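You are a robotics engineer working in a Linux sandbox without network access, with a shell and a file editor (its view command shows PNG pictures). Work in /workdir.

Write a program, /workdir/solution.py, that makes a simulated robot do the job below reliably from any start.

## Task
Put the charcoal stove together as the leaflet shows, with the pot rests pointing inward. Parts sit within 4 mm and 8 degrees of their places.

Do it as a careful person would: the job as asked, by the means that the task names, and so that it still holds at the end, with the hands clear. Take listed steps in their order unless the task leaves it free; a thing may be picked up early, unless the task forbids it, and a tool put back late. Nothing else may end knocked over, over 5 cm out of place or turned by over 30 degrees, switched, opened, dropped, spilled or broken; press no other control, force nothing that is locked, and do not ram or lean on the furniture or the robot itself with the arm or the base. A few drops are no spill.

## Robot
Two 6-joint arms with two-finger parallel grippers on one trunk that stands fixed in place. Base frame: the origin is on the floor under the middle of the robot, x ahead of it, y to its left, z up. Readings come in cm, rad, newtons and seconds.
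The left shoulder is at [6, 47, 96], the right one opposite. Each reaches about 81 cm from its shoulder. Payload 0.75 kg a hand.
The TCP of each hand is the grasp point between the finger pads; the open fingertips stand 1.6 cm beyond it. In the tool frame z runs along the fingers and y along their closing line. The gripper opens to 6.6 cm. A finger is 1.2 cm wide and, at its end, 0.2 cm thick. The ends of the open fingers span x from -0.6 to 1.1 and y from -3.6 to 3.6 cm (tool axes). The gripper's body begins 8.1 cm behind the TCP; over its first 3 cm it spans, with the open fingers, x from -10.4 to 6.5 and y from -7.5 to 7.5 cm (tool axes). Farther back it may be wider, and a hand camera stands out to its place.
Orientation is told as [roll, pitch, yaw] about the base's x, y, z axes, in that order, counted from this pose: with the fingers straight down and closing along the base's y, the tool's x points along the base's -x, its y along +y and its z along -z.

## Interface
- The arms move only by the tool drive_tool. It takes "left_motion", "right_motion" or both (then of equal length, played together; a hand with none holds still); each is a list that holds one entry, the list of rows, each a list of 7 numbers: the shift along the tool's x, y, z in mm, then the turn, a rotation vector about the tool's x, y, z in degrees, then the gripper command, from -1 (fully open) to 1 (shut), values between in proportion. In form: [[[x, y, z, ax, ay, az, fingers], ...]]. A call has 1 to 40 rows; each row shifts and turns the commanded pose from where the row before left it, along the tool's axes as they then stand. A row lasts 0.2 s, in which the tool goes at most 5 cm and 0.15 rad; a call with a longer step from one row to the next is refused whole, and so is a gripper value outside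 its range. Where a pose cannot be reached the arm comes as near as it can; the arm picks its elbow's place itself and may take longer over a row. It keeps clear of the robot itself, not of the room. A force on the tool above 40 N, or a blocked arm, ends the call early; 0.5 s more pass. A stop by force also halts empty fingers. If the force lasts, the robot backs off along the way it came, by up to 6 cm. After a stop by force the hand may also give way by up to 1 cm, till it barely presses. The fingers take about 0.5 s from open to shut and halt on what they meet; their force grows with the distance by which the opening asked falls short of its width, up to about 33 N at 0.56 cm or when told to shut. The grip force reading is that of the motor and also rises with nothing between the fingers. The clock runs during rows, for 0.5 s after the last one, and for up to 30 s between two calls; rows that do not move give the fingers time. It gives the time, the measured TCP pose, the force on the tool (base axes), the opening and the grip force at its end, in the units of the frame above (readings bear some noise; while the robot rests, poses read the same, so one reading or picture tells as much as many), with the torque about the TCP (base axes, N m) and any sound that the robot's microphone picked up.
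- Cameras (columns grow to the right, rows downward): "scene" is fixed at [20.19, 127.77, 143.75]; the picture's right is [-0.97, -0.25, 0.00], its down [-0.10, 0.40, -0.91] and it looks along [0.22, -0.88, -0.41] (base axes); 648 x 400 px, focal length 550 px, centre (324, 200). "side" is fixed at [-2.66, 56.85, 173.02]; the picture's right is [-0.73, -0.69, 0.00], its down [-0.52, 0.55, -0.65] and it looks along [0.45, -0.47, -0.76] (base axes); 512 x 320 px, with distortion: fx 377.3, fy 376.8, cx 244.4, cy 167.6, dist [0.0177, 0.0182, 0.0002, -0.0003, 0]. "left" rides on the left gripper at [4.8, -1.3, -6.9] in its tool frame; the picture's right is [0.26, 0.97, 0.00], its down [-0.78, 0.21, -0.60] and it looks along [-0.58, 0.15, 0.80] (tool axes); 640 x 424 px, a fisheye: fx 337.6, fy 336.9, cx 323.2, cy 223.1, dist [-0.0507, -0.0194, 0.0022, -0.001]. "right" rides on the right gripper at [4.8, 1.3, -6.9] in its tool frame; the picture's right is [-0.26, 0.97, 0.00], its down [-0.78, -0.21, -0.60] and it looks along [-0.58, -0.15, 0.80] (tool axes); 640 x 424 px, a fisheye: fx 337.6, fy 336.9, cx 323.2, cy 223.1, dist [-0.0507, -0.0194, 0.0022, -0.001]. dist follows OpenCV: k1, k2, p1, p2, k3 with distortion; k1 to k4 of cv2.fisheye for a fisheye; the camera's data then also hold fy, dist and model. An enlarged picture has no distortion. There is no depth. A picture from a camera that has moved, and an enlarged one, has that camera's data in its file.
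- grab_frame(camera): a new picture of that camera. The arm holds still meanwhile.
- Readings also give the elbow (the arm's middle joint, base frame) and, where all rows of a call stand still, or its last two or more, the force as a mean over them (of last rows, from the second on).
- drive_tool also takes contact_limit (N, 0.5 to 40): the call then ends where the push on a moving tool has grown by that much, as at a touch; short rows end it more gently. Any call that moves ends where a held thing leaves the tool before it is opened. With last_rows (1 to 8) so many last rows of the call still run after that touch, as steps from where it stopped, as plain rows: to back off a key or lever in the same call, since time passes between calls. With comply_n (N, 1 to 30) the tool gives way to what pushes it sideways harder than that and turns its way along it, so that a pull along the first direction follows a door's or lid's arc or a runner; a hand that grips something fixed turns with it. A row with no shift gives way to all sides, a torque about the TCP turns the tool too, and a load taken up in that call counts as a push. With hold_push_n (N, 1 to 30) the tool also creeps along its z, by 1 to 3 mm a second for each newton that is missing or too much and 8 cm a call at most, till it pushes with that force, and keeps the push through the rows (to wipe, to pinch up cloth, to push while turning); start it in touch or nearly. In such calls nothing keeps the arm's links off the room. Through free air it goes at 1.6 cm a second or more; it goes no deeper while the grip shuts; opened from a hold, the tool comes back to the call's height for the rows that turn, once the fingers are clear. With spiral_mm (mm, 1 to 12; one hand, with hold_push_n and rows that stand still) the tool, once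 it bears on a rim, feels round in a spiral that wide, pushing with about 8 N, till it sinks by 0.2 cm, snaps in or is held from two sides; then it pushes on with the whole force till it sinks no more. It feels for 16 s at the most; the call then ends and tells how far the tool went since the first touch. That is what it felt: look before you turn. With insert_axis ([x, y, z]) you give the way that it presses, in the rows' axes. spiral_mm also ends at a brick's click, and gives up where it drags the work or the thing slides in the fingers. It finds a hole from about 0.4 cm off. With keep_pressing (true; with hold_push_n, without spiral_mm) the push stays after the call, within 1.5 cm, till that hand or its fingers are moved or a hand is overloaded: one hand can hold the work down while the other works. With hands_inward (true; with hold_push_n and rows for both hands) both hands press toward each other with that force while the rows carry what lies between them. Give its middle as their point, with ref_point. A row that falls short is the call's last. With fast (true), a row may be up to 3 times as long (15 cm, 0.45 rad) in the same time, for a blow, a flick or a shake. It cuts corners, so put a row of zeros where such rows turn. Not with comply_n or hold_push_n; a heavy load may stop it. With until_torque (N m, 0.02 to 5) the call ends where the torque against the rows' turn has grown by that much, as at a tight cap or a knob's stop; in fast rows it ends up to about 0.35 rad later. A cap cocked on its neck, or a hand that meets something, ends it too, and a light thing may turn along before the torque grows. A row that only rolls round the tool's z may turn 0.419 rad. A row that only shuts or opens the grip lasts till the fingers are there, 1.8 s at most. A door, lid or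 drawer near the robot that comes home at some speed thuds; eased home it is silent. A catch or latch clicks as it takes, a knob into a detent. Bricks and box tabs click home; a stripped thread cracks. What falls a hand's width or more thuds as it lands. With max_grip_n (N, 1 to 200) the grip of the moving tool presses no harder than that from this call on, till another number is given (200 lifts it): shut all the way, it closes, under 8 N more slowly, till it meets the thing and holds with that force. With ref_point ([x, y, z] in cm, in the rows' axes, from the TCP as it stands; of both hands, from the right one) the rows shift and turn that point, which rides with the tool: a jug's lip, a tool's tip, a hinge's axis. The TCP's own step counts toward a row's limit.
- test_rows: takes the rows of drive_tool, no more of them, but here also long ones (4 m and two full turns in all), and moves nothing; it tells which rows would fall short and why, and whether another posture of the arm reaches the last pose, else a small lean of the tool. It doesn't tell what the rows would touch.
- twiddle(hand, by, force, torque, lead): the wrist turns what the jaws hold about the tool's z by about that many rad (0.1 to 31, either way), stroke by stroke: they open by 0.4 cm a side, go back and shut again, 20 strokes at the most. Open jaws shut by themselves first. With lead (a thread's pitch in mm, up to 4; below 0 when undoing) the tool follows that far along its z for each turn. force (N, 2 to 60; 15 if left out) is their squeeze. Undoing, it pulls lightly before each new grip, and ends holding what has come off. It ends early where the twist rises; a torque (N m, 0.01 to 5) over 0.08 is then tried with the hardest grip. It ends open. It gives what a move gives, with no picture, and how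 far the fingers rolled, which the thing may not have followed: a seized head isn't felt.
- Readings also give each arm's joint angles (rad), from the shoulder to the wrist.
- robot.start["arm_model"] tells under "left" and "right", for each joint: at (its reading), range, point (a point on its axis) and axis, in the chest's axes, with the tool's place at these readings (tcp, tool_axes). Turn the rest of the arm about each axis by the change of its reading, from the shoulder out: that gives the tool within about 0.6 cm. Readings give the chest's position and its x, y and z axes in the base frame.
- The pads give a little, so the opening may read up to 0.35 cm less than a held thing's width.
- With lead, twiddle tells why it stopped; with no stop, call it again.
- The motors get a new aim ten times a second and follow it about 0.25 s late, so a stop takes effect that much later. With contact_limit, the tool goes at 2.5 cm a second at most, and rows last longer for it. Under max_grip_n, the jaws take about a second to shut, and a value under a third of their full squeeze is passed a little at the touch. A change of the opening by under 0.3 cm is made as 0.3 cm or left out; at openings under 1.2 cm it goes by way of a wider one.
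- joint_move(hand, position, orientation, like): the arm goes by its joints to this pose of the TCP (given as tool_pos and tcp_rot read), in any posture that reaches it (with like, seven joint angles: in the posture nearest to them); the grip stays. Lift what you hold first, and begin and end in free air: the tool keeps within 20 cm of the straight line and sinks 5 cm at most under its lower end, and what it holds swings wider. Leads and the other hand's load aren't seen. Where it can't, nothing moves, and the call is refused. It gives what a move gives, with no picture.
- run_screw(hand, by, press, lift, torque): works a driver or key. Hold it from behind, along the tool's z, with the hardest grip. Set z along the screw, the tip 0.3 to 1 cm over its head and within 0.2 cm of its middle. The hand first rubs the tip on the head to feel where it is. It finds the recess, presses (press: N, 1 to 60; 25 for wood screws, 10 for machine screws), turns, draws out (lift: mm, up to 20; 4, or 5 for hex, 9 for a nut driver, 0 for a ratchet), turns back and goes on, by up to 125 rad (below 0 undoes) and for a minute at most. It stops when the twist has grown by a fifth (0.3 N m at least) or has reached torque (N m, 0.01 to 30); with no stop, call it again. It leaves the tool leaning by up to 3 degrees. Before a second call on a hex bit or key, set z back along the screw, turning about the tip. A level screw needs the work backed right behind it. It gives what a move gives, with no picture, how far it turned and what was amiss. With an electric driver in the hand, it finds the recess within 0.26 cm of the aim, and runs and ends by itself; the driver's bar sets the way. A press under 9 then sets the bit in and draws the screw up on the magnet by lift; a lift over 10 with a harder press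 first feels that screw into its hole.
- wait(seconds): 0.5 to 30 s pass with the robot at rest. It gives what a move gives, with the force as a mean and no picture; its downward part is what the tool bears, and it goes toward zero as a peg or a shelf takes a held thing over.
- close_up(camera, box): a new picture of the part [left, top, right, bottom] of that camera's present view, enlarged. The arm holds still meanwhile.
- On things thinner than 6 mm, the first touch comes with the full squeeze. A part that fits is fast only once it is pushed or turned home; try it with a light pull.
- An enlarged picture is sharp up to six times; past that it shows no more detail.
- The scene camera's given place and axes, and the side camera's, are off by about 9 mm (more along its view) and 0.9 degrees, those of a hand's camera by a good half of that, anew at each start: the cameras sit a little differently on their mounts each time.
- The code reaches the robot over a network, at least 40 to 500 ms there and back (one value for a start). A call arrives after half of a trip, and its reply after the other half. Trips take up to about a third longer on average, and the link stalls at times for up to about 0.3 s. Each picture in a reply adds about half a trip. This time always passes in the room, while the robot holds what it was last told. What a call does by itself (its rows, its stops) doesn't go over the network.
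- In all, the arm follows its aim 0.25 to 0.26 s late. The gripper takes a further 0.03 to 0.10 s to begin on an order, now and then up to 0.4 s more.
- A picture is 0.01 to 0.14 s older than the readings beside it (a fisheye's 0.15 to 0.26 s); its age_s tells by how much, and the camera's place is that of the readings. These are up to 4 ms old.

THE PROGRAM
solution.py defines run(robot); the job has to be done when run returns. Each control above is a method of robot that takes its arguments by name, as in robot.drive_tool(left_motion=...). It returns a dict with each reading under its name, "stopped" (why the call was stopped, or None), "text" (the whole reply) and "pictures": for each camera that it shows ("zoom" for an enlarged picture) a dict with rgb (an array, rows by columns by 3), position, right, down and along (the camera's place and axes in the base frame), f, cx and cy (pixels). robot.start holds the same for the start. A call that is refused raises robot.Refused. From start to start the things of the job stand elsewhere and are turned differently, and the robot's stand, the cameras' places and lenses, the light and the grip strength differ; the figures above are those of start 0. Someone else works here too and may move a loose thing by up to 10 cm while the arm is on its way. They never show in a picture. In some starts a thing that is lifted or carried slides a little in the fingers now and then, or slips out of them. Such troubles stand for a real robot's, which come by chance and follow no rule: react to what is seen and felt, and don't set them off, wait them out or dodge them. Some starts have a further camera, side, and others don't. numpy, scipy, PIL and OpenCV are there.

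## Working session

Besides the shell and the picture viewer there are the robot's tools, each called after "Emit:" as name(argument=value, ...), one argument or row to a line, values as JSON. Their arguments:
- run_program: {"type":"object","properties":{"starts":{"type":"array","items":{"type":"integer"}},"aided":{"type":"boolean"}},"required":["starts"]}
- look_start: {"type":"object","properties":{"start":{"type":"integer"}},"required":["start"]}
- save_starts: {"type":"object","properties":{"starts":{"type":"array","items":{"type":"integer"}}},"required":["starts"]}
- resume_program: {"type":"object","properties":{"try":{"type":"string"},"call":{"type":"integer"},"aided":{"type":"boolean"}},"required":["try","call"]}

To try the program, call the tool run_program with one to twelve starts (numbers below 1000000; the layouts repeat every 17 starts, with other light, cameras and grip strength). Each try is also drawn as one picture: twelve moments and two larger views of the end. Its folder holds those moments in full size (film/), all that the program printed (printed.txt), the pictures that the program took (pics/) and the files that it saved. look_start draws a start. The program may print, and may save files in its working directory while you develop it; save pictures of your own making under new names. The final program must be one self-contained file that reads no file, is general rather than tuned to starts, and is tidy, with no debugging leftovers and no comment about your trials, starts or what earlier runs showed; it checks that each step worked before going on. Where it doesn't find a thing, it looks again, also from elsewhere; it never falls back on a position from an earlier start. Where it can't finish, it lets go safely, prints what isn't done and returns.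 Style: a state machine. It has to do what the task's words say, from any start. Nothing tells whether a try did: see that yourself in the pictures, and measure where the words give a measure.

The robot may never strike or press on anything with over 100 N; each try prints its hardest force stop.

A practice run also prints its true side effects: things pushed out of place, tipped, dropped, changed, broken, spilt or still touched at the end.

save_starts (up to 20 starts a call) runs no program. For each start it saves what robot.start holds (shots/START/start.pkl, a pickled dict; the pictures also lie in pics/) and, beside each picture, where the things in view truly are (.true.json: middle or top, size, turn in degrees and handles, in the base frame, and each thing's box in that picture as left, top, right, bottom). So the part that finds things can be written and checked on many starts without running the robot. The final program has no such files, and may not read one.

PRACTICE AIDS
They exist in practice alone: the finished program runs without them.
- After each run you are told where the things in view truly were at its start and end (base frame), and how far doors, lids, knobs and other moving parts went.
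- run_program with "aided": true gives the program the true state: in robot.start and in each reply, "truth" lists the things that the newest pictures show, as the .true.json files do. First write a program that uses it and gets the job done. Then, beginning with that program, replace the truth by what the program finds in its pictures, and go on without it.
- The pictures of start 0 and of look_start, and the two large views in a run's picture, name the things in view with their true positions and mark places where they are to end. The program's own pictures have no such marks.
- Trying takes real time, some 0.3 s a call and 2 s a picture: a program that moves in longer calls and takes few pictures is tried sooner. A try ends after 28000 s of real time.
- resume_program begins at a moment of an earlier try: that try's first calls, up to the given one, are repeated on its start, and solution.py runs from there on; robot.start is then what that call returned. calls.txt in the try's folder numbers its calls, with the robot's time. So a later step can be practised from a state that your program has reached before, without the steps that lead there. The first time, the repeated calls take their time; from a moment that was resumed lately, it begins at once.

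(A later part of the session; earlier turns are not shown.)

```bash
cd /workdir && cat src/10_geom.py src/20_shapes.py src/50_kinds.py
```

```text
"""Puts the charcoal stove together: ash pan, air shutter, grate, three linings and three pot rests.

The hands' cameras match the edges of known shapes, and one Kalman filter keeps track of the hands and the things.
The planner picks hand, grasp and way for each carry. Job, at the end, is the state machine that runs it all.
Lengths are in cm, and poses are 4 x 4 matrices.
"""
import contextlib
import dataclasses
import functools
import itertools
import operator

import cv2
import numpy as np
from scipy import ndimage
from scipy.spatial import ConvexHull, KDTree
from scipy.spatial.transform import Rotation

inv, norm, rad = np.linalg.inv, np.linalg.norm, np.radians
first = operator.itemgetter(0)
X, Y, Z = np.eye(3)


# ---------------------------------------------------------------- poses

def pose(R=None, p=None):
    T = np.eye(4)
    if R is not None:
        T[:3, :3] = R
    if p is not None:
        T[:3, 3] = p
    return T


def shift(x=0.0, y=0.0, z=0.0):
    return pose(p=(x, y, z))


def turn(axis, degrees):
    i, j = {"x": (1, 2), "y": (2, 0), "z": (0, 1)}[axis]
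    c, s = np.cos(rad(degrees)), np.sin(rad(degrees))
    T = np.zeros(np.shape(c) + (4, 4)) + np.eye(4)
    T[..., i, i], T[..., i, j], T[..., j, i], T[..., j, j] = c, -s, s, c
    return T


def to_pose(step):
    """The pose of a step: a shift and a rotation vector."""
    return pose(Rotation.from_rotvec(step[3:]).as_matrix(), step[:3])


def to_step(T):
    return np.r_[T[:3, 3], Rotation.from_matrix(T[:3, :3]).as_rotvec()]


def adjoint(T):
    """Carries a small step in the frame T over to the frame that T is given in."""
    A = np.zeros((6, 6))
    A[:3, :3] = A[3:, 3:] = T[:3, :3]
    A[:3, 3:] = np.cross(T[:3, 3], T[:3, :3].T).T
    return A


def apply(T, points):
    return np.asarray(points, float) @ T[:3, :3].T + T[:3, 3]


def unit(v):
    return v / np.maximum(norm(v, axis=-1, keepdims=True), 1e-12)


def dot(a, b):
    return np.einsum("...i,...i->...", a, b)


def angle_between(A, B):
    return np.degrees(np.arccos(np.clip((np.sum(A[:3, :3] * B[:3, :3]) - 1) / 2, -1, 1)))


def yaw_of(T):
    return np.degrees(np.arctan2(T[1, 0] - T[0, 1], T[0, 0] + T[1, 1]))


def tilt_of(T):
    return np.degrees(np.arccos(np.clip(T[2, 2], -1, 1)))


def blend(A, B, t):
    R = A[:3, :3] @ Rotation.from_rotvec(t * to_step(inv(A) @ B)[3:]).as_matrix()
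    return pose(R, (1 - t) * A[:3, 3] + t * B[:3, 3])


def doubt(*sizes):
    """The covariance of a pose, from its errors along x, y, z in cm and about them in degrees, or one of each."""
    sizes = np.repeat(sizes, 6 // len(sizes))
    return np.diag(np.r_[sizes[:3], rad(sizes[3:])] ** 2)


def carried(T, spread):
    """A covariance in the frame T, told in the frame that T is given in."""
    return adjoint(T) @ spread @ adjoint(T).T


# ---------------------------------------------------------------- shapes

class Shape:
    """A rigid body: triangles that hide things, and edges to look for in pictures.

    An edge holds its two ends and the normals of its two faces. A sharp edge
    shows from all sides, a smooth one only as an outline.
    """

    def __init__(self, triangles, edges, sharp, rounding):
        self.triangles, self.edges, self.sharp, self.rounding = triangles, edges, sharp, rounding

    def at(self, T):
        edges = self.edges @ T[:3, :3].T
        edges[:, :2] += T[:3, 3]
        return Shape(apply(T, self.triangles), edges, self.sharp, self.rounding)

    def mirrored(self):
        image = self.at(np.diag([1.0, -1, 1, 1]))
        return Shape(image.triangles[:, ::-1], image.edges, self.sharp, self.rounding)

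    def without_edges(self, where=lambda x, y, z: np.ones(len(x), bool)):
        keep = ~where(*self.edges[:, :2].mean(1).T)
        return Shape(self.triangles, self.edges[keep], self.sharp[keep], self.rounding[keep])

    def smoothed(self, where=lambda x, y, z: True):
        blunt = np.asarray(where(*self.edges[:, :2].mean(1).T))
        return Shape(self.triangles, self.edges, self.sharp & ~blunt, self.rounding)

    def on_edges(self, which, share, outline, eye):
        """Points along some edges, where they show to the eye once the edges are rounded off."""
        a, b, n1, n2 = self.edges[which].transpose(1, 0, 2)
        points, out = b + (a - b) * share[:, None], n1 + n2
        grazing = unit(np.cross(b - a, eye - points))
        bulge = np.where(outline[:, None], grazing * np.sign(dot(grazing, out))[:, None], unit(out))
        return points + self.rounding[which, None] * (bulge - out / np.maximum(1 + dot(n1, n2), 0.3)[:, None])

    def surface(self, count):
        """Points spread over the surface, and the normals there."""
        a, b, c = self.triangles.transpose(1, 0, 2)
        normals = np.cross(b - a, c - a)
        area = np.cumsum(norm(normals, axis=1))
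        i = np.searchsorted(area, (np.arange(count) + 0.5) * area[-1] / count)
        u, v = (np.arange(count)[:, None] * step % 1 for step in (0.754878, 0.569840))
        u, v = np.where(u + v > 1, (1 - u, 1 - v), (u, v))
        return a[i] + u * (b - a)[i] + v * (c - a)[i], unit(normals[i])


def union(*shapes):
    return Shape(*(np.concatenate([getattr(s, field) for s in shapes])
                   for field in ("triangles", "edges", "sharp", "rounding")))


def loft(rings, closed=False, rounding=0.0):
    """The solid whose cross-sections are these polygons."""
    rings = np.asarray(rings, float)
    n, m = rings.shape[:2]
    corners = rings.reshape(-1, 3)
    faces = [[i * m + j, i * m + (j + 1) % m, (i + 1) % n * m + (j + 1) % m, (i + 1) % n * m + j]
             for i in range(n if closed else n - 1) for j in range(m)]
    if not closed:
        faces += [list(range(m))[::-1], list(range((n - 1) * m, n * m))]
    triangles = corners[[(f[0], f[k], f[k + 1]) for f in faces for k in range(1, len(f) - 1)]]
    outward = int(np.sign(np.linalg.det(triangles).sum()))
    spots = corners[[[f[k * len(f) // 4] for k in range(4)] for f in faces]]
    normals = outward * unit(np.cross(spots[:, 2] - spots[:, 0], spots[:, 3] - spots[:, 1]))
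    sides = {}
    for face, normal in zip(faces, normals):
        for ends in zip(face, face[1:] + face[:1]):
            sides.setdefault(tuple(sorted(ends)), []).append(normal)
    edges = np.array([[corners[a], corners[b], *pair] for (a, b), pair in sides.items()])
    sharp = dot(edges[:, 2], edges[:, 3]) < 0.85
    return Shape(triangles[:, ::outward], edges, sharp, rounding * sharp)


def prism(outline, z, rounding=0.0):
    return loft([[(x, y, level) for x, y in outline] for level in z], rounding=rounding)


def box(x, y, z, rounding=0.0):
    """Each extent is a pair of limits or one half width."""
    x, y, z = ((-e, e) if np.isscalar(e) else e for e in (x, y, z))
    return prism([(x[0], y[0]), (x[1], y[0]), (x[1], y[1]), (x[0], y[1])], z, rounding)


def lathe(profile, sweep=360, steps=48):
    """A closed (radius, z) profile swept about z, evenly to both sides of x."""
    whole = sweep == 360
    angles = rad(np.linspace(-sweep / 2, sweep / 2, steps + 1))[:steps + (not whole)]
    return loft([[(r * np.cos(a), r * np.sin(a), z) for r, z in profile] for a in angles], closed=whole)


def spindle(profile, steps=20):
    """A solid turned about z, from its (radius, z) outline."""
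    angles = np.arange(steps) * 2 * np.pi / steps
    return loft([[(r * np.cos(a), r * np.sin(a), z) for a in angles] for r, z in profile])


def bent_rod(path, radius):
    """A round rod along a plane path."""
    path = np.asarray(path, float)
    legs = unit(np.diff(path, axis=0))
    along = unit(np.r_[legs[:1], legs] + np.r_[legs, legs[-1:]])
    up = unit(np.cross(legs[0], legs[1]))
    angles = np.arange(12) * np.pi / 6
    return loft([[p + radius * (np.cos(a) * up + np.sin(a) * np.cross(up, d)) for a in angles]
                 for p, d in zip(path, along)]).smoothed()


def hidden(points, triangles, margin=0.12):
    """Which points lie behind any of the triangles, as seen from the origin."""
    if not len(points) or not len(triangles):
        return np.zeros(len(points), bool)
    slopes, corners = points[:, :2] / points[:, 2:], triangles.transpose(1, 0, 2)
    flat, depth = corners[..., :2], corners[..., 2:]
    corners = corners[:, ~((flat < depth * slopes.min(0)).all(0) | (flat > depth * slopes.max(0)).all(0)).any(1)]
    weights = np.cross(np.roll(corners, -1, 0), np.roll(corners, -2, 0))
    volumes = dot(weights[0], corners[0])
    facing = volumes < -1e-7
    weights = (weights[:, facing].transpose(0, 2, 1) / volumes[facing]).astype(np.float32)
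    points = (points - margin * unit(points)).astype(np.float32)
    found = []
    for chunk in np.array_split(points, len(points) // 256 + 1):
        a, b, c = chunk @ weights
        found.append(((np.minimum(np.minimum(a, b), c) >= 0) & (a + b + c > 1)).any(1))
    return np.concatenate(found)


# ---------------------------------------------------------------- the stove's parts (cm)

def body_shape():
    """The origin is on the bench under the axis; the mouth faces -x."""
    shell = lathe([(10.21, 1.8), (10.21, 2.2), (10.17, 2.2), (8.05, 8.69), (10.06, 14.28), (10.32, 14.5),
                   (10.32, 14.61), (10.25, 14.72), (10.1, 14.79), (10.0, 14.45), (7.79, 8.61), (5.97, 8.61),
                   (6.07, 8.05), (5.02, 8.05), (5.02, 1.8)]).smoothed(lambda x, y, z: z > 14)
    pieces = [shell.without_edges(lambda x, y, z: (z < 7) & ((np.hypot(x, y) < 6) | (x < 0) & (abs(y) < 5))),
              box((-12.27, -8), 4.42, (5.88, 6.17), 0.04), box((-13.1, -8), 5.18, (1.8, 2.2), 0.04),
              box(6, 6, (1.8, 2.1)).without_edges()]
    cheek = [box((-12.27, -8), (4.15, 4.42), (2.2, 5.88)).without_edges(),
             box((-13.1, -12.8), (4.2, 5.18), (2.2, 6.17), 0.06),
             box((-12.8, -12.27), (4.92, 5.18), (2.2, 6.17), 0.06),
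             box((-12.27, -12.01), (4.2, 5.18), (2.2, 6.17), 0.06)]
    leg = np.array([(2.93, 9.23, 12.35), (2.93, 12.53, 11.48), (2.52, 13.21, 11.35), (1.94, 13.58, 11.28)])
    side = union(*cheek, bent_rod(np.r_[leg, leg[::-1] * (-1, 1, 1)], 0.29))
    socket = loft([[(11.26 + x * half, y * half, z) for x, y in ((-1, -1), (1, -1), (1, 1), (-1, 1))]
                   for half, z in ((0.83, 11.33), (0.83, 14.68), (0.74, 14.68), (0.54, 14.29))])
    rib = loft([[(6.86, y, 8.61), (8.67, y, 13.69), (9.88, y, 14.62), (7.74, y, 8.61)] for y in (-0.19, 0.19)])
    third = union(socket, rib, spindle([(0.7, 0), (0.7, 1.8)], 12).at(shift(8.07)))
    return union(*pieces, side, side.mirrored(), *(third.at(turn("z", a)) for a in (0, 120, 240)))


def pan_shapes():
    """The tray and its knob, which faces -x."""
    def outline(inset, z):
        half = [(-6.18 + inset, 3.85 - inset), (5.86 - 0.4 * inset, 3.85 - inset), (6.8 - inset, 3.27 - 0.4 * inset)]
        return [(x, -y, z) for x, y in half] + [(x, y, z) for x, y in half[::-1]]
    floor = loft([outline(0, 0), outline(0, 0.25)]).without_edges(lambda x, y, z: z > 0)
    walls = loft([outline(0, 0.25), outline(0, 2.38), outline(0.27, 2.38), outline(0.27, 0.29)])
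    knob = spindle([(0.8, -10.4), (1.1, -10.1), (1.1, -8.2), (0.89, -8.0), (0.4, -8.0), (0.4, -6.18)])
    return union(floor, walls), knob.at(shift(z=1.27) @ turn("y", 90))


def shutter_shapes():
    """The plate, across x, and its knob."""
    outline = [(0.6, 2.2), (0.6, 0.3), (0.9, 0), (4.39, 0), (4.7, 0.47), (4.7, 2.2)]
    leg = loft([[(x, y, z) for y, z in outline] for x in (-0.15, 0.15)]).without_edges(lambda x, y, z: z > 2)
    plate = box(0.15, 4.7, (2.2, 5.61), 0.03).without_edges(lambda x, y, z: z < 3)
    notch = box(0.15, 0.6, (2.15, 5), 0.03).without_edges(lambda x, y, z: z > 3)
    return union(plate, notch, leg, leg.mirrored()), box(0.69, 1.08, (5.64, 7.4), 0.17)


def grate_shape():
    """The bars and the lug run along y."""
    bars = [box((x - 0.37, x + 0.37), np.sqrt(5.3 ** 2 - x * x), (0, 0.65), 0.06)
            .without_edges(lambda x, y, z: abs(y) > 1) for x in 1.72 * np.arange(-2, 3)]
    ring = lathe([(5.0, 0), (5.8, 0), (5.8, 0.65), (5.0, 0.65)], steps=32)
    return union(ring, box(0.49, 1.6, (0.65, 2.46), 0.11), *bars)


def lining_shape():
    """The origin is on the cone's axis; the lining lies about +x."""
    return lathe([(5.68, 0), (7.58, 0), (10.25, 7.39), (10.05, 7.6), (8.63, 7.59)], 113.5, 16)


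def rest_shape():
    """The origin is the peg's tip; the arm points along -x."""
    return union(box(0.49, 0.49, (0, 5.04), 0.09).without_edges(lambda x, y, z: z > 5),
                 box((-5.6, 0.49), 0.6, (5.04, 6.4), 0.1).without_edges(lambda x, y, z: (x > 0) & (z < 5.1)))


def shutter_stand_shape():
    return union(box(2.2, 6, (0, 1.15), 0.05), box((0.22, 1.19), 4, (1.15, 2.95), 0.05),
                 box((-1.19, -0.22), 4, (1.15, 2.95), 0.05))


def rest_stand_shape():
    return union(box(2.4, 10, (0, 1.15), 0.05), box(1.4, 8, (1.15, 4.05), 0.05))


@functools.cache
def fingers_shape(opening):
    """Both fingers in the tool's frame."""
    blade = loft([[(x0, y0, z), (x1, y0, z), (x1, y1, z), (x0, y1, z)] for x0, x1, y0, y1, z in FINGER_SECTIONS])
    finger = blade.without_edges(lambda x, y, z: z < -3.5).at(shift(y=opening / 2))
    return union(finger, finger.mirrored())


FINGER_SECTIONS = [(-0.14, 0.85, 0, 0.13, 1.6), (-1.09, 1.38, 0.26, 1.35, -1.1), (-2.04, 1.91, 0.51, 2.52, -3.8),
                   (-2.4, 2.75, 0.5, 2.52, -4.8), (-2.5, 2.88, 0.5, 2.52, -5.3), (-2.5, 2.7, 0.5, 2.52, -5.9),
                   (-2.5, 2.0, 0.5, 2.52, -8.1)]
GRIPPER_BALLS = np.array([(x, y, -9.7, 2.1) for x in (-1.4, 1.4) for y in (-6, -3, 0, 3, 6)]
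                         + [(x, y, z, r) for x, z, r in ((4.9, -8.4, 2.0), (-5, -12, 2.6), (-8.2, -12.2, 2.8))
                            for y in (-1.3, 1.3)] + [(0, 0, -14, 4), (0, 0, -20, 4.5)])


@functools.cache
def hand_balls(opening):
    """Balls that fill out the hand: the middle of each in the tool's frame, and its radius."""
    sections, balls = np.array(FINGER_SECTIONS[::-1]), []
    for z in (1.5, 0.9, 0.1, -0.9, -2.1, -3.6, -5.2, -7):
        x0, x1, y0, y1 = (np.interp(z, sections[:, 4], sections[:, k]) for k in range(4))
        r = (y1 - y0) / 2
        balls += [(x, side * (opening / 2 + y0 + r), z, 1.2 * r) for x in (x0 + r, x1 - r) for side in (1, -1)]
    return np.r_[balls, GRIPPER_BALLS]


# ---------------------------------------------------------------- how the parts are held, and where they go

CELL, FIELD_MARGIN = 0.2, 1.6


def pinches(point, closing, approach, width, beyond, tilts, blindness=lambda camera: 0.0, weakness=0.0):
    """Grasps of a point with the fingertips some way beyond it, tilted about the closing line.

    Each is the tool's pose, the width held, the cost of a carry by it and the further cost of fitting the thing
    by it, which depends on the side that the camera is on.
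    """
    grasps = []
    for tilt, side in itertools.product(tilts, (1, -1)):
        z = Rotation.from_rotvec(rad(tilt) * closing).apply(approach)
        camera = np.cross(side * closing, z)
        tool = pose(np.c_[camera, side * closing, z], point) @ shift(-0.35, 0, beyond - 1.6)
        grasps.append((tool, width, weakness, blindness(camera)))
    return grasps


def unfit(camera):
    """For grasps that only serve to set a fallen thing right."""
    return np.inf


class Kind:
    """What is known beforehand of one kind of thing.

    seats are its places in the body's frame, and play tells how it can lie there. way holds the poses, counted from
    a seat, by which it gets there: some from which the seat shows, the last one in free air and the one where it is
    let go. It is lined up to within tolerance, and left alone once it sits within margin. focus is where to look at
    it, and ups are the directions in it that can point up on the bench.
    """

    def __init__(self, name, colour, shape, trim=None, weight=0.0, grasps=(), seats=(), way=(), twins=(0,),
                 lookalikes=(), tolerance=0.1, margin=0.38, regrasp_cost=7.0, focus=None, play=None, ups=(Z,)):
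        self.name, self.colour, self.weight = name, colour, weight
        self.shape = union(shape, trim) if trim else shape
        self.skin, self.skin_normals = shape.surface(160)
        self.points = self.shape.surface(250)[0]
        corners = self.shape.triangles.reshape(-1, 3)
        self.low, self.high = corners.min(0), corners.max(0)
        self.middle = (self.low + self.high) / 2
        volumes = np.linalg.det(self.shape.triangles)
        self.centre = volumes @ self.shape.triangles.sum(1) / 4 / volumes.sum()
        self.radius = norm(corners - self.middle, axis=1).max()
        grasps = [grasp for grasp in grasps if self.admits(*grasp[:2])]
        self.grasps, self.widths, self.weakness, self.blindness = (np.array([g[k] for g in grasps]) for k in range(4))
        self.seats, self.way, self.twins = list(seats), np.array(way), turn("z", np.array(twins))
        self.lookalikes, self.tolerance, self.margin, self.regrasp_cost = lookalikes, tolerance, margin, regrasp_cost
        self.focus, self.play = self.middle if focus is None else np.array(focus), play
        turns = [pose(Rotation.align_vectors([Z], [up])[0].as_matrix()) for up in ups]
        self.lies = np.array([shift(*-apply(T, self.middle)[:2], -apply(T, corners)[:, 2].min()) @ T for T in turns])

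    def cloud(self):
        return self.shape.surface(int(1000 * self.radius ** 2))[0]

    def creases(self):
        """Points spread along the sharp edges: their places, the edges' directions and the normals of both faces."""
        a, b, n1, n2 = self.shape.edges[self.shape.sharp].transpose(1, 0, 2)
        ends = np.cumsum(norm(b - a, axis=1))
        marks = (np.arange(110) + 0.5) * ends[-1] / 110
        i = np.searchsorted(ends, marks)
        return b[i] - unit(b - a)[i] * (ends[i] - marks)[:, None], unit(b - a)[i], n1[i], n2[i]

    def field(self):
        empty = np.ones(((self.high - self.low + 2 * FIELD_MARGIN) / CELL).astype(int) + 1, bool)
        empty[tuple(np.rint((self.cloud - self.low + FIELD_MARGIN) / CELL).astype(int).T)] = False
        return ndimage.distance_transform_edt(empty, return_distances=False, return_indices=True).astype(np.int16)

    def distance(self, points):
        """How far points, given in the thing's frame, are from its surface."""
        cells = (points - self.low + FIELD_MARGIN) / CELL
        i, j, k = np.clip(np.rint(cells).astype(int), 0, np.array(self.field.shape[1:]) - 1).T
        return CELL * norm(cells - self.field[:, i, j, k].T, axis=-1)

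    def admits(self, tool, width):
        """Whether the open hand gets round the thing without touching it."""
        balls = hand_balls(round(width + 1.7, 1))
        return (self.distance(apply(tool, balls[:, :3])) - balls[:, 3]).min() > 0.15


def lining_wall(offset):
    """A frame on a lining's top edge, some degrees off its middle, with x across the wall and z up along it."""
    return turn("z", offset) @ shift(9.42, 0, 7.58) @ turn("y", 20.6)


def brim_grasps():
    """Shallow grasps of the part of a lining that stands out of the body."""
    return [grasp for offset in range(-30, 31, 10) for wall in [lining_wall(offset)]
            for grasp in pinches(apply(wall, -0.45 * Z), wall[:3, 0], -wall[:3, 2], 1.62, 0.45, range(-60, 61, 20),
                                 weakness=6 + (offset / 7) ** 2)]


def lining_grasps():
    """Held near an end, a lining swings down in the fingers if it is kept upright for long."""
    def blindness(camera):
        return 60 * max(camera[2] - 0.4, 0) ** 2 + 12 * (camera[2] < -0.85)

    grasps = brim_grasps()
    for offset in (0, -5, 5, -18, 18, -25, 25, -41, 41, -50, 50):
        wall = lining_wall(offset)
        across, along, up = wall[:3, :3].T
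        weakness = (offset / 20) ** 2
        grasps += pinches(apply(wall, -0.9 * Z), across, -up, 1.62, 0.6, range(-75, 76, 15),
                          blindness if abs(offset) < 30 else unfit, weakness)
        grasps += pinches(apply(wall, -7.1 * Z), across, up, 1.75, 0.6, range(-60, 61, 30), unfit, weakness)
        if abs(offset) == 50:
            grasps += pinches(apply(wall, -3.8 * Z), across, -np.sign(offset) * along, 1.68, 0.6, range(-60, 61, 15),
                              unfit, weakness)
    return grasps


def pan_grasps():
    """The pan is carried by a side wall, since it swings down in a pinch of its round knob."""
    return [grasp for x, y in itertools.product((-4.4, 1), (-3.72, 3.72))
            for grasp in pinches((x, y, 1.6), Y, -Z, 0.27, 0.55, range(-40, 31, 10),
                                 lambda camera: 3.0 * (camera[0] > 0))]


def shutter_grasps():
    grasps = pinches((0, 0, 6.7), Y, -Z, 2.2, 0.55, range(-40, 41, 10), lambda camera: 3.0 * (camera[2] > 0.01))
    for side in (1, -1):
        grasps += pinches((0, 0, 6.45), Y, -Z, 2.2, 0.1, side * np.array([50, 60, 75, 90, 110, 130]),
                          lambda camera: 3.0 * (camera[2] > 0.01), 0.5)
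        for z in (1.4, 4):
            grasps += pinches((0, 4 * side, z), X, -side * Y, 0.3, 0.55, range(-60, 61, 30), unfit, 2)
        grasps += pinches((0, 2 * side, 0.7), X, Z, 0.3, 0.55, range(-60, 61, 30), unfit, 2)
    return grasps


def down_the_peg(eye):
    """Whether a pot rest's arm hides its peg from a place, so that a picture doesn't tell how it is pitched."""
    return (abs(eye - (-3, 0, 16)) < (4.7, 2.5, 8)).all()


def rest_grasps():
    """The camera sees the socket only from outside the peg."""
    def blindness(x, camera):
        end_on = down_the_peg(np.array([x + camera @ (4.45, 0, -8), 0, 14]))
        return (8.0 if camera[0] < 0 else 2.0 * end_on) + 100 * max(camera[2] - 0.3, 0) ** 2

    grasps = []
    for x in (-0.7, -2.4):
        grasps += pinches((x, 0, 5.85), Y, -Z, 1.2, 0.5, range(-40, 51, 10), functools.partial(blindness, x), -x / 2)
    for point, width in (((-1.5, 0, 5.72), 1.2), ((-4.5, 0, 5.72), 1.2), ((0, 0, 3), 0.98)):
        grasps += pinches(point, Y, -Z, width, 0.05, range(120, 320, 15), unfit, 1)
    for side, (tilts, beyond) in itertools.product((1, -1), (((-15, 0, 15), 0.25), ((-60, -45, -30, 30, 45, 60), 0))):
        grasps += pinches((-4.2, 0, 5.72), Z, side * Y, 1.36, beyond, tilts, unfit, 1)
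        grasps += pinches((0, 0, 2.6), X, side * Y, 0.98, beyond, tilts, unfit, 2)
    return grasps


def handle_grasps():
    """The grasps of the handle at +y."""
    grasps = []
    for lean in (0, 15, 30, 45):
        bar = turn("x", -lean)
        grasps += pinches((-1.0, 13.62, 11.3), bar[:3, 1], -bar[:3, 2], 0.6, 1.0, range(-45, 31, 15),
                          weakness=(lean / 60) ** 2)
    return grasps


BODY = Kind("body", GREY, body_shape(), weight=12.0, grasps=handle_grasps(), lookalikes=turn("z", range(60, 360, 60)))
PAN = Kind("ash pan", GREY, *pan_shapes(), weight=1.5, tolerance=0.2, lookalikes=turn("z", [180]), grasps=pan_grasps(),
           focus=(-8, 0, 2), seats=[shift(-5.6, 0, 2.2)], play=doubt(0.3, 0.15, 0.05, 0.5, 0.5, 2),
           way=[shift(-16.5, 0, 2.4), shift(-15.2, 0, 0.55), shift(-4.9, 0, 0.2)])
KNOB = Kind("ash pan's knob", WOOD, pan_shapes()[1],
            grasps=pinches((-9.3, 0, 1.27), Y, -Z, 2.2, 0.5, range(-60, 1, 10), lambda camera: 5.0 * (camera[0] > 0)))
SHUTTER = Kind("shutter", RED, union(*shutter_shapes()), weight=0.7, tolerance=0.06, twins=(0, 180), regrasp_cost=15,
               grasps=shutter_grasps(), focus=(0, 0, 5), ups=[(1, 0, 0.1), (-1, 0, 0.1)], seats=[shift(-12.54, 0, 2.2)],
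               play=doubt(0.08, 0.15, 0.3, 1, 2.5, 1.5), way=[shift(-1.5, 0, 7), shift(z=4.3), shift(z=0.3)])
GRATE = Kind("grate", GREY, grate_shape(), weight=2.5, twins=(0, 180), lookalikes=turn("z", range(15, 180, 15)),
             grasps=pinches((0, 0, 1.8), X, -Z, 1.0, 0.6, range(-40, 41, 10))
             + pinches((0, 0, 1.8), Y, -Z, 3.14, 0.6, range(-40, 41, 10), weakness=1),
             seats=[shift(z=8.05)], play=doubt(0.2, 0.2, 0.05, 0.6, 0.6, 4), way=[shift(z=9), shift(z=1.2), shift()])
LINING = Kind("lining", RED, lining_shape(), weight=3.0, tolerance=0.15, margin=0.3, grasps=lining_grasps(),
              seats=[turn("z", a) @ shift(z=8.61) for a in (60, 180, 300)],
              play=carried(shift(6.6), doubt(0.3, 0.2, 0.06, 0.6, 0.6, 3)),
              way=[shift(1.8, 0, 10), shift(1.8, 0, 8.3), shift(z=0.8)], focus=(7, 0, 7), ups=[Z, (-0.94, 0, 0.34)])
BRIM = Kind("lining's brim", RED, lining_shape(), grasps=brim_grasps(), way=[shift(0.35, 0, 1.5), shift(0.05, 0, 0.05)])
REST = Kind("pot rest", GREY, rest_shape(), weight=0.7, regrasp_cost=15, grasps=rest_grasps(), focus=(-1, 0, 5.5),
            seats=[turn("z", a) @ shift(11.26, 0, 11.55) for a in (0, 120, 240)], play=doubt(0.05, 0.05, 0.3, 2, 2, 4),
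            way=[shift(-4, 0, 7), shift(-1, 1.3, 6), shift(0, -1.3, 5.2), shift(z=3.5), shift(z=0.3)],
            ups=[X + Z, -X, Y, -Y])
SHUTTER_STAND = Kind("shutter's stand", WOOD, shutter_stand_shape())
REST_STAND = Kind("pot rests' stand", WOOD, rest_stand_shape())


class Rack(Kind):
    """A stand with the parts that come in it."""

    def __init__(self, stand, part, places):
        super().__init__(stand.name, part.colour, union(*(part.shape.at(T) for T in places)), stand.shape)
        self.stand, self.part, self.places, self.twins = stand, part, places, part.twins
        self.lookalikes = [shift(2 * part.middle[0]) @ turn("z", 180)]


RACKS = [Rack(SHUTTER_STAND, SHUTTER, [shift(z=1.2)]),
         Rack(REST_STAND, REST, [shift(0.08, y, 1.17) @ turn("y", -3) for y in (-6, 0, 6)])]
LAID_OUT = [BODY, LINING, LINING, LINING, GRATE, PAN, *RACKS]
LEAFLET = [PAN, SHUTTER, GRATE, LINING, REST]
FROM_ABOVE = [GRATE, LINING, REST]
LOCKED_BY = {PAN: SHUTTER, GRATE: LINING, LINING: REST}
```

```bash
cd /workdir && cat src/65_hunt.py src/90_job.py
```

```text
# ---------------------------------------------------------------- finding a part that may lie anyhow

class Sight:
    """What one picture tells about poses of a lost thing. The sides of steel parts mirror the bench."""

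    def __init__(self, world, hand, view, thing):
        self.view, self.kind, self.back = view, thing.kind, inv(hand.camera.pose)
        self.screens = world.screens(hand, thing)
        unlike = [other for other in world.known() if other.kind.colour != thing.kind.colour]
        mask, blind = world.unexplained(hand, view, thing.kind, self.screens, world.screens(hand, thing, *unlike))
        mirrored = view.dark_wood() & (thing.kind.colour == GREY)
        self.stain, self.side_stain = (cv2.GaussianBlur(np.select([mask, blind, mirrored], values, -0.6), (0, 0), 2)
                                       for values in ([1.0, 0, -0.3], [0.6 if mirrored.any() else 1.0, 0, 0.6]))
        self.depth, explained = np.full(mask.shape, 999, np.float32), np.zeros_like(view.edge_maps[0])
        for other in world.known(thing):
            points = apply(self.back @ other.pose, other.kind.cloud)
            column, row = np.clip(np.rint(view.project(points)).astype(int), 0, view.size - 1).T
            np.minimum.at(self.depth, (row, column), norm(points, axis=1).astype(np.float32))
            trace = Trace(view, other.kind.shape, self.back @ other.pose, self.screens, 2000)
            explained[(trace.layers, *trace.pixels.astype(int).T[::-1] // 2)] = 1
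        explained = ndimage.maximum_filter(explained, (3, 9, 9), mode=("wrap", "nearest", "nearest"))
        self.edges = (sum(view.edge_maps) - 0.3) * (1 - 0.9 * explained)
        self.depth = np.where(view.covered, 0, cv2.erode(self.depth, np.ones((3, 3))))

    def spot(self, points):
        """The pixels of points before the camera, and whether they are in sight."""
        pixels = self.view.project(points)
        return pixels, norm(points, axis=-1) < self.view.read(self.depth, pixels) + 1.0

    def chance(self, places):
        """How likely the thing is to be near each place."""
        pixels, shown = self.spot(apply(self.back, places))
        return np.interp(self.view.read(self.stain, pixels) * shown, (-0.6, -0.3, 0, 0.5), (0.02, 0.08, 0.15, 1))

    def evidence(self, poses):
        """How much of the thing's colour and edges is where each of the poses would have them."""
        kind, view, poses = self.kind, self.view, (self.back @ poses).astype(np.float32)
        turned = lambda vectors: vectors.astype(np.float32) @ poses[:, :3, :3].swapaxes(1, 2)
        points, normals = turned(kind.skin[::2]) + poses[:, None, :3, 3], turned(kind.skin_normals[::2])
        pixels, shown = self.spot(points)
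        colour = np.where(normals @ self.back[:3, 2] > 0.6, view.read(self.stain, pixels),
                          view.read(self.side_stain, pixels)) * shown * np.maximum(-dot(normals, unit(points)), 0)
        points, along, n1, n2 = map(turned, kind.creases)
        points += poses[:, None, :3, 3]
        pixels, shown = self.spot(points)
        run = view.project(points + 0.1 * along) - pixels
        column, row = np.moveaxis(np.clip(pixels + 0.5, 0, view.size - 1).astype(int) // 2, -1, 0)
        faces = (dot(n1, points) < 0).astype(int) + (dot(n2, points) < 0)
        length = np.array([0, 1, 0.5])[faces] * shown * np.sqrt(1.001 - dot(along, unit(points)) ** 2)
        return 4 * (colour.mean(1) + (self.edges[layer_of(run[..., ::-1] * (1, -1)), row, column] * length).mean(1))

    def match(self, T):
        return best_match(self.view, self.kind.shape, self.back @ T, upright_doubt(self.kind, T, 0.3, 4), self.screens)


class Hunt:
    """Lets a lost thing fall onto the known ones in thought, and breeds the poses that fit the pictures best.

    There are two maps of heights to fall on: one leaves out what overhangs the bench above a ceiling.
    """
    CORNER, STEP, TRIALS = np.array([10, -84]), 0.3, 8000
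    PROMISING, LIKELY = 2.6, 3.6  # worths of a find

    def __init__(self, world, thing, sights, point, reach):
        """The thing is expected within about reach of the point."""
        self.kind, self.sights, self.point, self.reach = thing.kind, sights, point, reach
        self.random = np.random.default_rng(len(sights))
        self.heights = np.full((2, 300, 560), world.bench.pose[2, 3])
        self.ceiling, self.niches = world.bench.pose[2, 3] + 7, world.niches(thing)
        for other in world.known(thing):
            points = apply(other.pose, other.kind.cloud)
            np.maximum.at(self.heights, self.cells(points, points), points[:, 2])
        self.heights[1] = self.heights.max(0)

    def cells(self, points, centres):
        cells = ((points[..., :2] - self.CORNER) / self.STEP).astype(int).clip(0, np.array(self.heights.shape[1:]) - 1)
        return (centres[..., 2] > self.ceiling).astype(int), cells[..., 0], cells[..., 1]

    def landed(self, turns, centres):
        """The poses in which the thing, turned so and with its centre over these places, just touches."""
        poses = np.tile(np.eye(4), (len(turns), 1, 1))
        poses[:, :3, :3], poses[:, :3, 3] = turns, centres - turns @ self.kind.centre
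        points = ball_middles(poses, np.r_[self.kind.creases[0][::2], self.kind.points[::6]])
        poses[:, 2, 3] += (self.heights[self.cells(points, centres[:, None])] - points[..., 2]).max(1)
        return poses

    def centres(self, poses):
        return poses[:, :3, :3] @ self.kind.centre + poses[:, :3, 3]

    def evidence(self, poses):
        """What the pictures tell of poses, less how far out they are; a flat thing seldom lands on its back."""
        capsized = (poses[:, 2, 2] < 0) & (len(self.kind.lies) == 1)
        return (np.mean([sight.evidence(poses) for sight in self.sights], axis=0) - 1.5 * capsized
                - 0.3 * self.remoteness(self.centres(poses)))

    def remoteness(self, places):
        return (norm((places - self.point)[..., :2], axis=-1) / self.reach) ** 2

    def scattered(self):
        """Resting poses, most of them where the pictures show the thing's colour."""
        spots = np.moveaxis(np.indices(self.heights.shape)[1:], 0, -1) * self.STEP + self.CORNER
        places = np.concatenate([spots, self.heights[..., None]], axis=-1)[:, ::2, ::2]
        chance = np.max([np.prod([sight.chance(places + z * Z) for sight in self.sights], axis=0)
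                         for z in (0.6, 2, 4, 6)], axis=0)
        chance = ndimage.gaussian_filter(chance, np.array([0, 0.5, 0.5]) * self.kind.radius)
        chance = (chance * np.exp(-self.remoteness(places)) / (0.15 + self.remoteness(places))).ravel()
        centres = self.random.choice(places.reshape(-1, 3), self.TRIALS, p=chance / chance.sum())
        poses = self.landed(Rotation.from_quat(self.random.normal(size=(self.TRIALS, 4))).as_matrix(), centres)
        return self.climb(poses, lambda poses: -self.centres(poses)[:, 2], np.geomspace(0.5, 0.1, 35), 0)

    def climb(self, poses, worth, angles, stride):
        """Shakes the poses, and keeps each change that adds to the worth."""
        best = worth(poses)
        for angle in angles:
            turns, steps = angle * self.random.normal(size=(2, len(poses), 3)) * self.random.random((2, len(poses), 3))
            shaken = self.landed(Rotation.from_rotvec(turns).as_matrix() @ poses[:, :3, :3],
                                 self.centres(poses) + stride * steps)
            value = worth(shaken)
            poses, best = np.where((value > best)[:, None, None], shaken, poses), np.maximum(value, best)
        return poses

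    def best_distinct(self, poses, count):
        """The best poses, no two alike and not too many at one place."""
        value, marks, kept = self.evidence(poses), ball_middles(poses, self.kind.points[::25]), []
        centres = self.centres(poses)
        while len(kept) < count and np.isfinite(value.max()):
            kept.append(value.argmax())
            near = norm(centres - centres[kept[-1]], axis=1) < 7
            value[near] -= np.where(norm(marks[near] - marks[kept[-1]], axis=2).max(1) > 1.3, 1.2 / count, np.inf)
        return poses[kept]

    def judge(self, T):
        """The merit in each picture of the thing near a pose, and the pose that the pictures agree on."""
        for _ in range(2):
            matches = [sight.match(T) for sight in self.sights]
            total, pull = inv(upright_doubt(self.kind, T, 0.5, 10)), np.zeros(6)
            for sight, match in zip(self.sights, matches):
                if match.score > 0.5:
                    weight = inv(inv(match.information + np.eye(6)) + upright_doubt(self.kind, T, 0.25, 1))
                    total, pull = total + weight, pull + weight @ to_step(inv(sight.back @ T) @ match.pose)
            T = T @ to_pose(np.linalg.solve(total, pull))
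        return np.array([match.worth * min(1, match.length / (45 * self.kind.radius)) for match in matches]), T

    def finds(self):
        """The worth, the merits and the pose of the best find at each place, the best first."""
        poses = self.scattered()
        flips = Rotation.from_rotvec(np.pi * np.linalg.eigh(np.cov(self.kind.points.T))[1].T).as_matrix()
        for count, angle, rounds in ((600, 0.3, 20), (150, 0.2, 50), (40, 0.15, 80), (14, 0.1, 120)):
            poses = self.best_distinct(poses, count)
            flipped = [self.landed(poses[:8, :3, :3] @ flip, self.centres(poses[:8])) for flip in flips]
            poses = self.climb(np.concatenate([poses, *flipped]), self.evidence,
                               np.geomspace(angle, angle / 2, rounds), 3.5)
        poses = self.best_distinct(np.array([*poses, *self.niches]), 7)
        found = sorted(((evidence + 4 * merits.mean(), merits, T) for evidence, (merits, T)
                        in zip(self.evidence(poses), map(self.judge, poses))), key=first, reverse=True)
        centres = self.centres(np.array([T for _, _, T in found]))
        return [find for k, find in enumerate(found) if (norm(centres[:k] - centres[k], axis=1) > 7).all()]


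# ---------------------------------------------------------------- the job

class Job(Worker):
    """A state machine: each state is a method that gives the next one, or None at the end."""
    SURVEY = [(21, 40, 110, 0), (24, 14, 110, 8), (41, 30, 108, 0), (44, 46, 108, 0)]
    AIMS = [(0, 0), (0.15, 0), (-0.15, 0), (0.4, 0), (0, 0.2), (0, -0.2), (0.65, 0), (-0.35, 0)]
    MOST_STEPS, MOST_TROUBLES, MOST_FITTINGS, STRICT_SURVEYS = 250, 24, 4, 2

    def __init__(self, robot):
        super().__init__(robot)
        self.mishaps = Trouble, robot.Refused
        self.plan = self.way_back = self.body_way = self.trouble = None
        self.troubles, self.tried_grasps, self.body_placed, self.reviewed = 0, [], False, False

    def run(self):
        state = self.survey
        for _ in range(self.MOST_STEPS):
            try:
                state = state()
            except self.mishaps as trouble:
                print("Trouble:", trouble)
                self.trouble, self.troubles = trouble, self.troubles + 1
                state = self.recover if self.troubles < self.MOST_TROUBLES else None
            if state is None:
                break
        self.finish()

    def survey(self):
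        """Looks over the bench with both hands, and then at each thing closely.

        A wrong find spoils what is learnt about the hands. So where the close looks don't bear out a first survey,
        it is begun afresh from another place.
        """
        world, views, strict = self.world, [], self.troubles < self.STRICT_SURVEYS
        for x, y, z, lean in np.roll(self.SURVEY, -self.troubles, axis=0):
            self.rig.move({arm: arm.joints(fingers_down(x, -y * arm.sign, z, lean)) for arm in self.rig.arms})
            for hand in world.hands:
                if not hand.calibrated:
                    world.calibrate(hand)
                view = world.view(hand)
                views.append((hand, hand.arm.q, view))
                for thing in world.known():
                    world.measure(hand, view, thing)
                for thing in world.things:
                    if thing.lost:
                        worth, match, local = world.find(hand, view, thing, world.SEARCHED)
                        if worth > SURE + 0.04:
                            world.settle(hand, thing, match, local)
        self.rig.move({hand.arm: self.home(hand) for hand in world.hands})
        for thing in world.known():
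            if not self.confirm(thing, thing.middle) and strict:
                raise Missing(thing)
        for thing in world.things:
            thing.doubtful = thing.lost and not self.search(thing)
            if thing.lost and (strict or thing.kind not in LEAFLET):
                raise Trouble("the %s can't be found" % thing.kind.name)
        for rack in RACKS:
            world.unpack(*world.all(rack))
        world.chart(views)
        return self.check

    def choose(self):
        """Works out what comes next in the leaflet's order, and what has to make room for it first."""
        world = self.world
        kind = next((kind for kind in LEAFLET if world.free_seats(kind)), None)
        if kind is None:
            return None if self.reviewed else self.review
        if kind is PAN and any(pan.parent is world.body and in_mouth(pan) for pan in world.all(PAN)):
            return self.slide_pan
        if kind is LINING and any(map(in_bay, world.loose(LINING))):
            return self.centre_lining
        if not self.body_placed and self.body_way is None:
            self.body_way = way_to_station(self.planner, FROM_ABOVE)
            self.body_placed = self.body_way is None
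        body_path = [] if self.body_placed else [(BODY, T) for T in self.body_way]
        mouth_path = [(part, world.body.pose @ part.seats[seat] @ T) for part in (PAN, SHUTTER)
                      for seat in world.free_seats(part) for T in part.way]
        held = list(filter(None, map(world.held, world.hands)))
        blocking = [thing for thing in in_the_way(world, mouth_path or body_path) if thing.kind in FROM_ABOVE]
        if body_path and not (mouth_path or held or blocking):
            return self.move_body
        urgent = held + [thing for thing in world.loose(kind) if thing.parent is world.body] + blocking
        strays = [thing for thing in world.loose(kind) if thing.strayed]
        for things in filter(None, [urgent[:1]] if urgent else [strays[:1], world.loose(kind)]):
            keep_clear, station = [], None
            if things[0].kind in FROM_ABOVE and mouth_path + body_path or held and held[0].setbacks > 1:
                keep_clear, station = mouth_path + body_path, self.body_way[-1] if body_path else world.body.pose
            self.plan = self.planner.next_carry(things, keep_clear, station, self.tried_grasps)
            if self.plan:
                break
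        if held:
            self.plan = self.plan or self.way_back
            return self.put
        awkward = (urgent + strays + world.loose(kind))[0]
        if self.plan is None and seat_of(awkward, NEAR) is not None:
            awkward.fittings, awkward.doubtful = self.MOST_FITTINGS, True
            return self.check
        if self.plan is None or awkward is self.plan.thing and awkward.strayed and awkward.setbacks > 2:
            shove = self.planner.shove(awkward)
            if shove:
                self.plan = shove
                return self.shove
        return self.plan and self.pick

    def shove(self):
        """Pushes a thing that can't be grasped where it lies a little way along."""
        thing, hand, grasp = self.plan.thing, self.plan.hand, self.plan.grasp
        self.go_home(self.world.other(hand))
        stroke = (self.plan.base.pose @ self.plan.way[0] - thing.pose)[:2, 3]
        self.reach_for(hand, thing, grasp, 0)
        thing.hand_to(self.world.bench)
        thing.local, thing.setbacks = shift(*stroke / 2) @ thing.local, 0
        thing.lost = thing.doubtful = True
        self.glide({hand: shift(*stroke) @ hand.pose}, 4, False)
        self.glide({hand: shift(*-unit(stroke)) @ hand.pose @ STAND_OFF})
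        return self.check

    def pick(self):
        """Takes the planned thing up."""
        thing, hand, grasp = self.plan.thing, self.plan.hand, self.plan.grasp
        self.reviewed = False
        self.go_home(self.world.other(hand))
        self.reach_for(hand, thing, grasp, self.plan.width)
        way = np.array([self.planner.way_out(thing), thing.pose])
        self.way_back = dataclasses.replace(self.plan, base=thing.parent, way=inv(thing.parent.pose) @ way)
        self.take(hand, thing, grasp, self.plan.width)
        hand.arm.load = thing.kind.weight
        self.lead(hand, thing, way[0])
        self.watch(hand, thing, self.world.bench)
        return self.put

    def put(self):
        """Carries the held thing to its seat, or to its place on the bench, and lets it go there."""
        thing, hand, base, way = self.plan.thing, self.plan.hand, self.plan.base, self.plan.way
        self.go_home(self.world.other(hand))
        self.travel(hand, hand.joints(base.pose @ way[0] @ inv(thing.local)))
        self.watch(hand, thing, base)
        for T in way[1:-2]:
            self.lead(hand, thing, base.pose @ T)
            self.watch(hand, thing, base)
        if base is self.world.bench:
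            self.feed(hand, thing, base, shift(z=0.9) @ way[-1], way[-1])
        elif not any(self.insert(hand, thing, base, way, *offset) for offset in self.AIMS):
            raise Trouble("the %s doesn't go in" % thing.kind.name)
        thing.hand_to(base)
        if base is self.world.body and self.plan is not self.way_back:
            self.world.doubt_fitted([thing.kind])
            thing.put(base, shift(z=-thing.kind.way[-1][2, 3]) @ way[-1], thing.kind.play)
            thing.fittings += 1
        else:
            thing.put(base, way[-1], thing.leeway())
        thing.doubtful = True
        self.let_go([hand])
        return self.check

    def take_in_place(self, part, hold):
        """Grips a part that lies near its seat by one of these grasps, and gives the hand."""
        world, part.fittings, self.reviewed = self.world, part.fittings + 1, False
        way = np.array([part.local, nearest_seat(part)[1]])
        costs = hold.weakness + hold.blindness + repeat_cost(hold.grasps, self.tried_grasps) + [
            self.planner.effort(hand, world.body.pose @ way[None], hold.grasps, hold.widths,
                                placed(world.known(part)))[0] for hand in world.hands]
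        if np.isinf(costs.min()):
            raise Trouble("the %s is out of reach" % hold.name)
        hand, grasp = (some[k] for some, k in zip((world.hands, hold.grasps), divmod(costs.argmin(), costs.shape[1])))
        self.tried_grasps.append(grasp)
        self.go_home(world.other(hand))
        self.reach_for(hand, part, grasp, hold.widths[0])
        self.take(hand, part, grasp, hold.widths[0])
        return hand

    def slide_pan(self):
        """Slides the pan, which lies in the mouth, to its stop by the knob."""
        body, seat = self.world.body, shift(0.15, 0, 0.1) @ PAN.seats[0]
        pan, = self.world.all(PAN)
        hand = self.take_in_place(pan, KNOB)
        try:
            self.feed(hand, pan, body, shift(min((inv(body.pose) @ pan.pose - seat)[0, 3], -1.6)) @ seat, seat)
        finally:
            pan.hand_to(body)
            pan.put(body, shift(min((pan.local - PAN.seats[0])[0, 3], 0)) @ PAN.seats[0], PAN.play)
            pan.doubtful = True
        self.let_go([hand])
        return self.check

    def centre_lining(self):
        """Lifts a lining that stands a little off its place, or has caught before a rib, and sets it right."""
        body, lining = self.world.body, next(filter(in_bay, self.world.loose(LINING)))
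        seat, lining.doubtful = nearest_seat(lining)[1], True
        hand = self.take_in_place(lining, BRIM)
        hand.arm.load = LINING.weight
        try:
            self.lead(hand, lining, shift(z=1.8) @ lining.pose, speed=4)
            self.watch(hand, lining, body)
            self.insert(hand, lining, body, seat @ BRIM.way, 0, 0)
        finally:
            lining.put(body, seat, LINING.play)
            self.world.doubt_fitted([LINING])
        self.let_go([hand])
        return self.check

    def check(self):
        """Makes sure where each doubtful thing is, and whether it sits in a seat."""
        for thing in self.world.things:
            if thing.doubtful:
                if thing.lost or not self.inspect(thing):
                    stood = not thing.lost and thing.parent is self.world.bench and tilt_of(thing.pose) < 5
                    thing.lost = True
                    if not ((stood or thing.kind is BODY) and self.search(thing)
                            or thing.kind is not BODY and self.hunt(thing)):
                        print("The %s can't be found." % thing.kind.name)
                        return None
                past_mending = self.world.locked(thing) or thing.fittings >= self.MOST_FITTINGS
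                thing.seat, thing.doubtful = seat_of(thing, NEAR if past_mending else None), False
        return self.choose

    def move_body(self):
        """Carries the body by both handles to where the arms reach into it."""
        world, body, hands = self.world, self.world.body, self.world.hands
        holds = handle_holds(self.planner, self.body_way)[1]
        for hand in hands:
            self.go_home(hand)
        for hand in hands:
            self.reach_for(hand, body, holds[hand], BODY.widths[0])
        self.grip(hands, BODY.widths[0])
        start, station, hover = body.pose, self.body_way[-1], shift(z=0.9)
        holds = {hand: inv(start) @ hand.pose for hand in hands}
        self.body_way, body.doubtful = None, True
        try:
            for T, share, free in ([(hover @ start, 0.5, True)]
                                   + [(hover @ blend(start, station, t), 0.5, False) for t in np.linspace(0, 1, 6)]
                                   + [(station, 0, False)]):
                for hand in hands:
                    hand.arm.load = share * BODY.weight
                self.glide({hand: T @ holds[hand] for hand in hands}, 4, free)
        finally:
            T = blend(*(hand.pose @ inv(holds[hand]) for hand in hands), 0.5)
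            body.put(world.bench, shift(*T[:2, 3]) @ turn("z", yaw_of(T)), body.leeway())
        self.let_go(hands)
        body.doubtful = not self.inspect(body)
        self.body_placed = (not body.doubtful and norm((body.pose - station)[:3, 3]) < 1.5
                            and angle_between(body.pose, station) < 6)
        return self.check

    def review(self):
        """Looks at every part once more, from above and at the mouth."""
        world, eyes = self.world, []
        parts = world.doubt_fitted(LEAFLET)
        for point in ((0, 0, 14), (0, 0, 14), (-13, 0, 6)):
            hand = self.aim(apply(world.body.pose, point), 24, eyes, parts)
            for thing, seen in zip(parts, self.keep_in_sight(hand, [world.body] + parts)[1:]):
                thing.doubtful = thing.doubtful and not seen or seat_of(thing) is None
        self.reviewed = True
        return self.check

    def recover(self):
        """Gets the hands free after a trouble, and doubts what it may have changed."""
        world, empty = self.world, []
        if world.on_bench is None:
            for hand in world.hands:
                self.go_home(hand)
            self.forget_all()
            return self.survey
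        if isinstance(self.trouble, Missing):
            self.trouble.thing.doubtful = True
        elif self.plan:
            self.tried_grasps.append(self.plan.grasp)
            self.plan.thing.setbacks += 1
        for hand in world.hands:
            thing = world.held(hand)
            if thing and hand.arm.opening < 0.15:
                thing.hand_to(world.bench)
                thing.lost = thing.doubtful = True
                hand.arm.load = 0.0
            if not world.held(hand) and (hand.arm.asked_opening == 0 or self.beside(hand)):
                empty.append(hand)
                for thing in self.beside(hand):
                    thing.doubtful = thing.parent not in world.hands and thing.kind in [BODY] + LEAFLET
        if world.body.doubtful:
            self.body_way, self.body_placed = None, False
        if empty:
            self.let_go(empty)
        for hand in filter(world.held, world.hands):
            self.lead(hand, world.held(hand), self.planner.way_out(world.held(hand)))
        return self.check

    def finish(self):
        """Puts back what is still held, takes the hands away and tells what is left undone."""
        world = self.world
        with contextlib.suppress(*self.mishaps):
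            if any(map(world.held, world.hands)):
                self.plan = self.way_back
                self.put()
        for hand in world.hands:
            with contextlib.suppress(*self.mishaps):
                if self.beside(hand):
                    self.let_go([hand])
                self.go_home(hand)
        undone = [kind.name for kind in LEAFLET for seat in range(len(kind.seats))
                  if all(seat_of(thing, ALLOWED) != seat for thing in world.all(kind))]
        print("Not fitted: " + ", ".join(undone) if undone else "The stove is put together.")


def run(robot):
    Job(robot).run()
```

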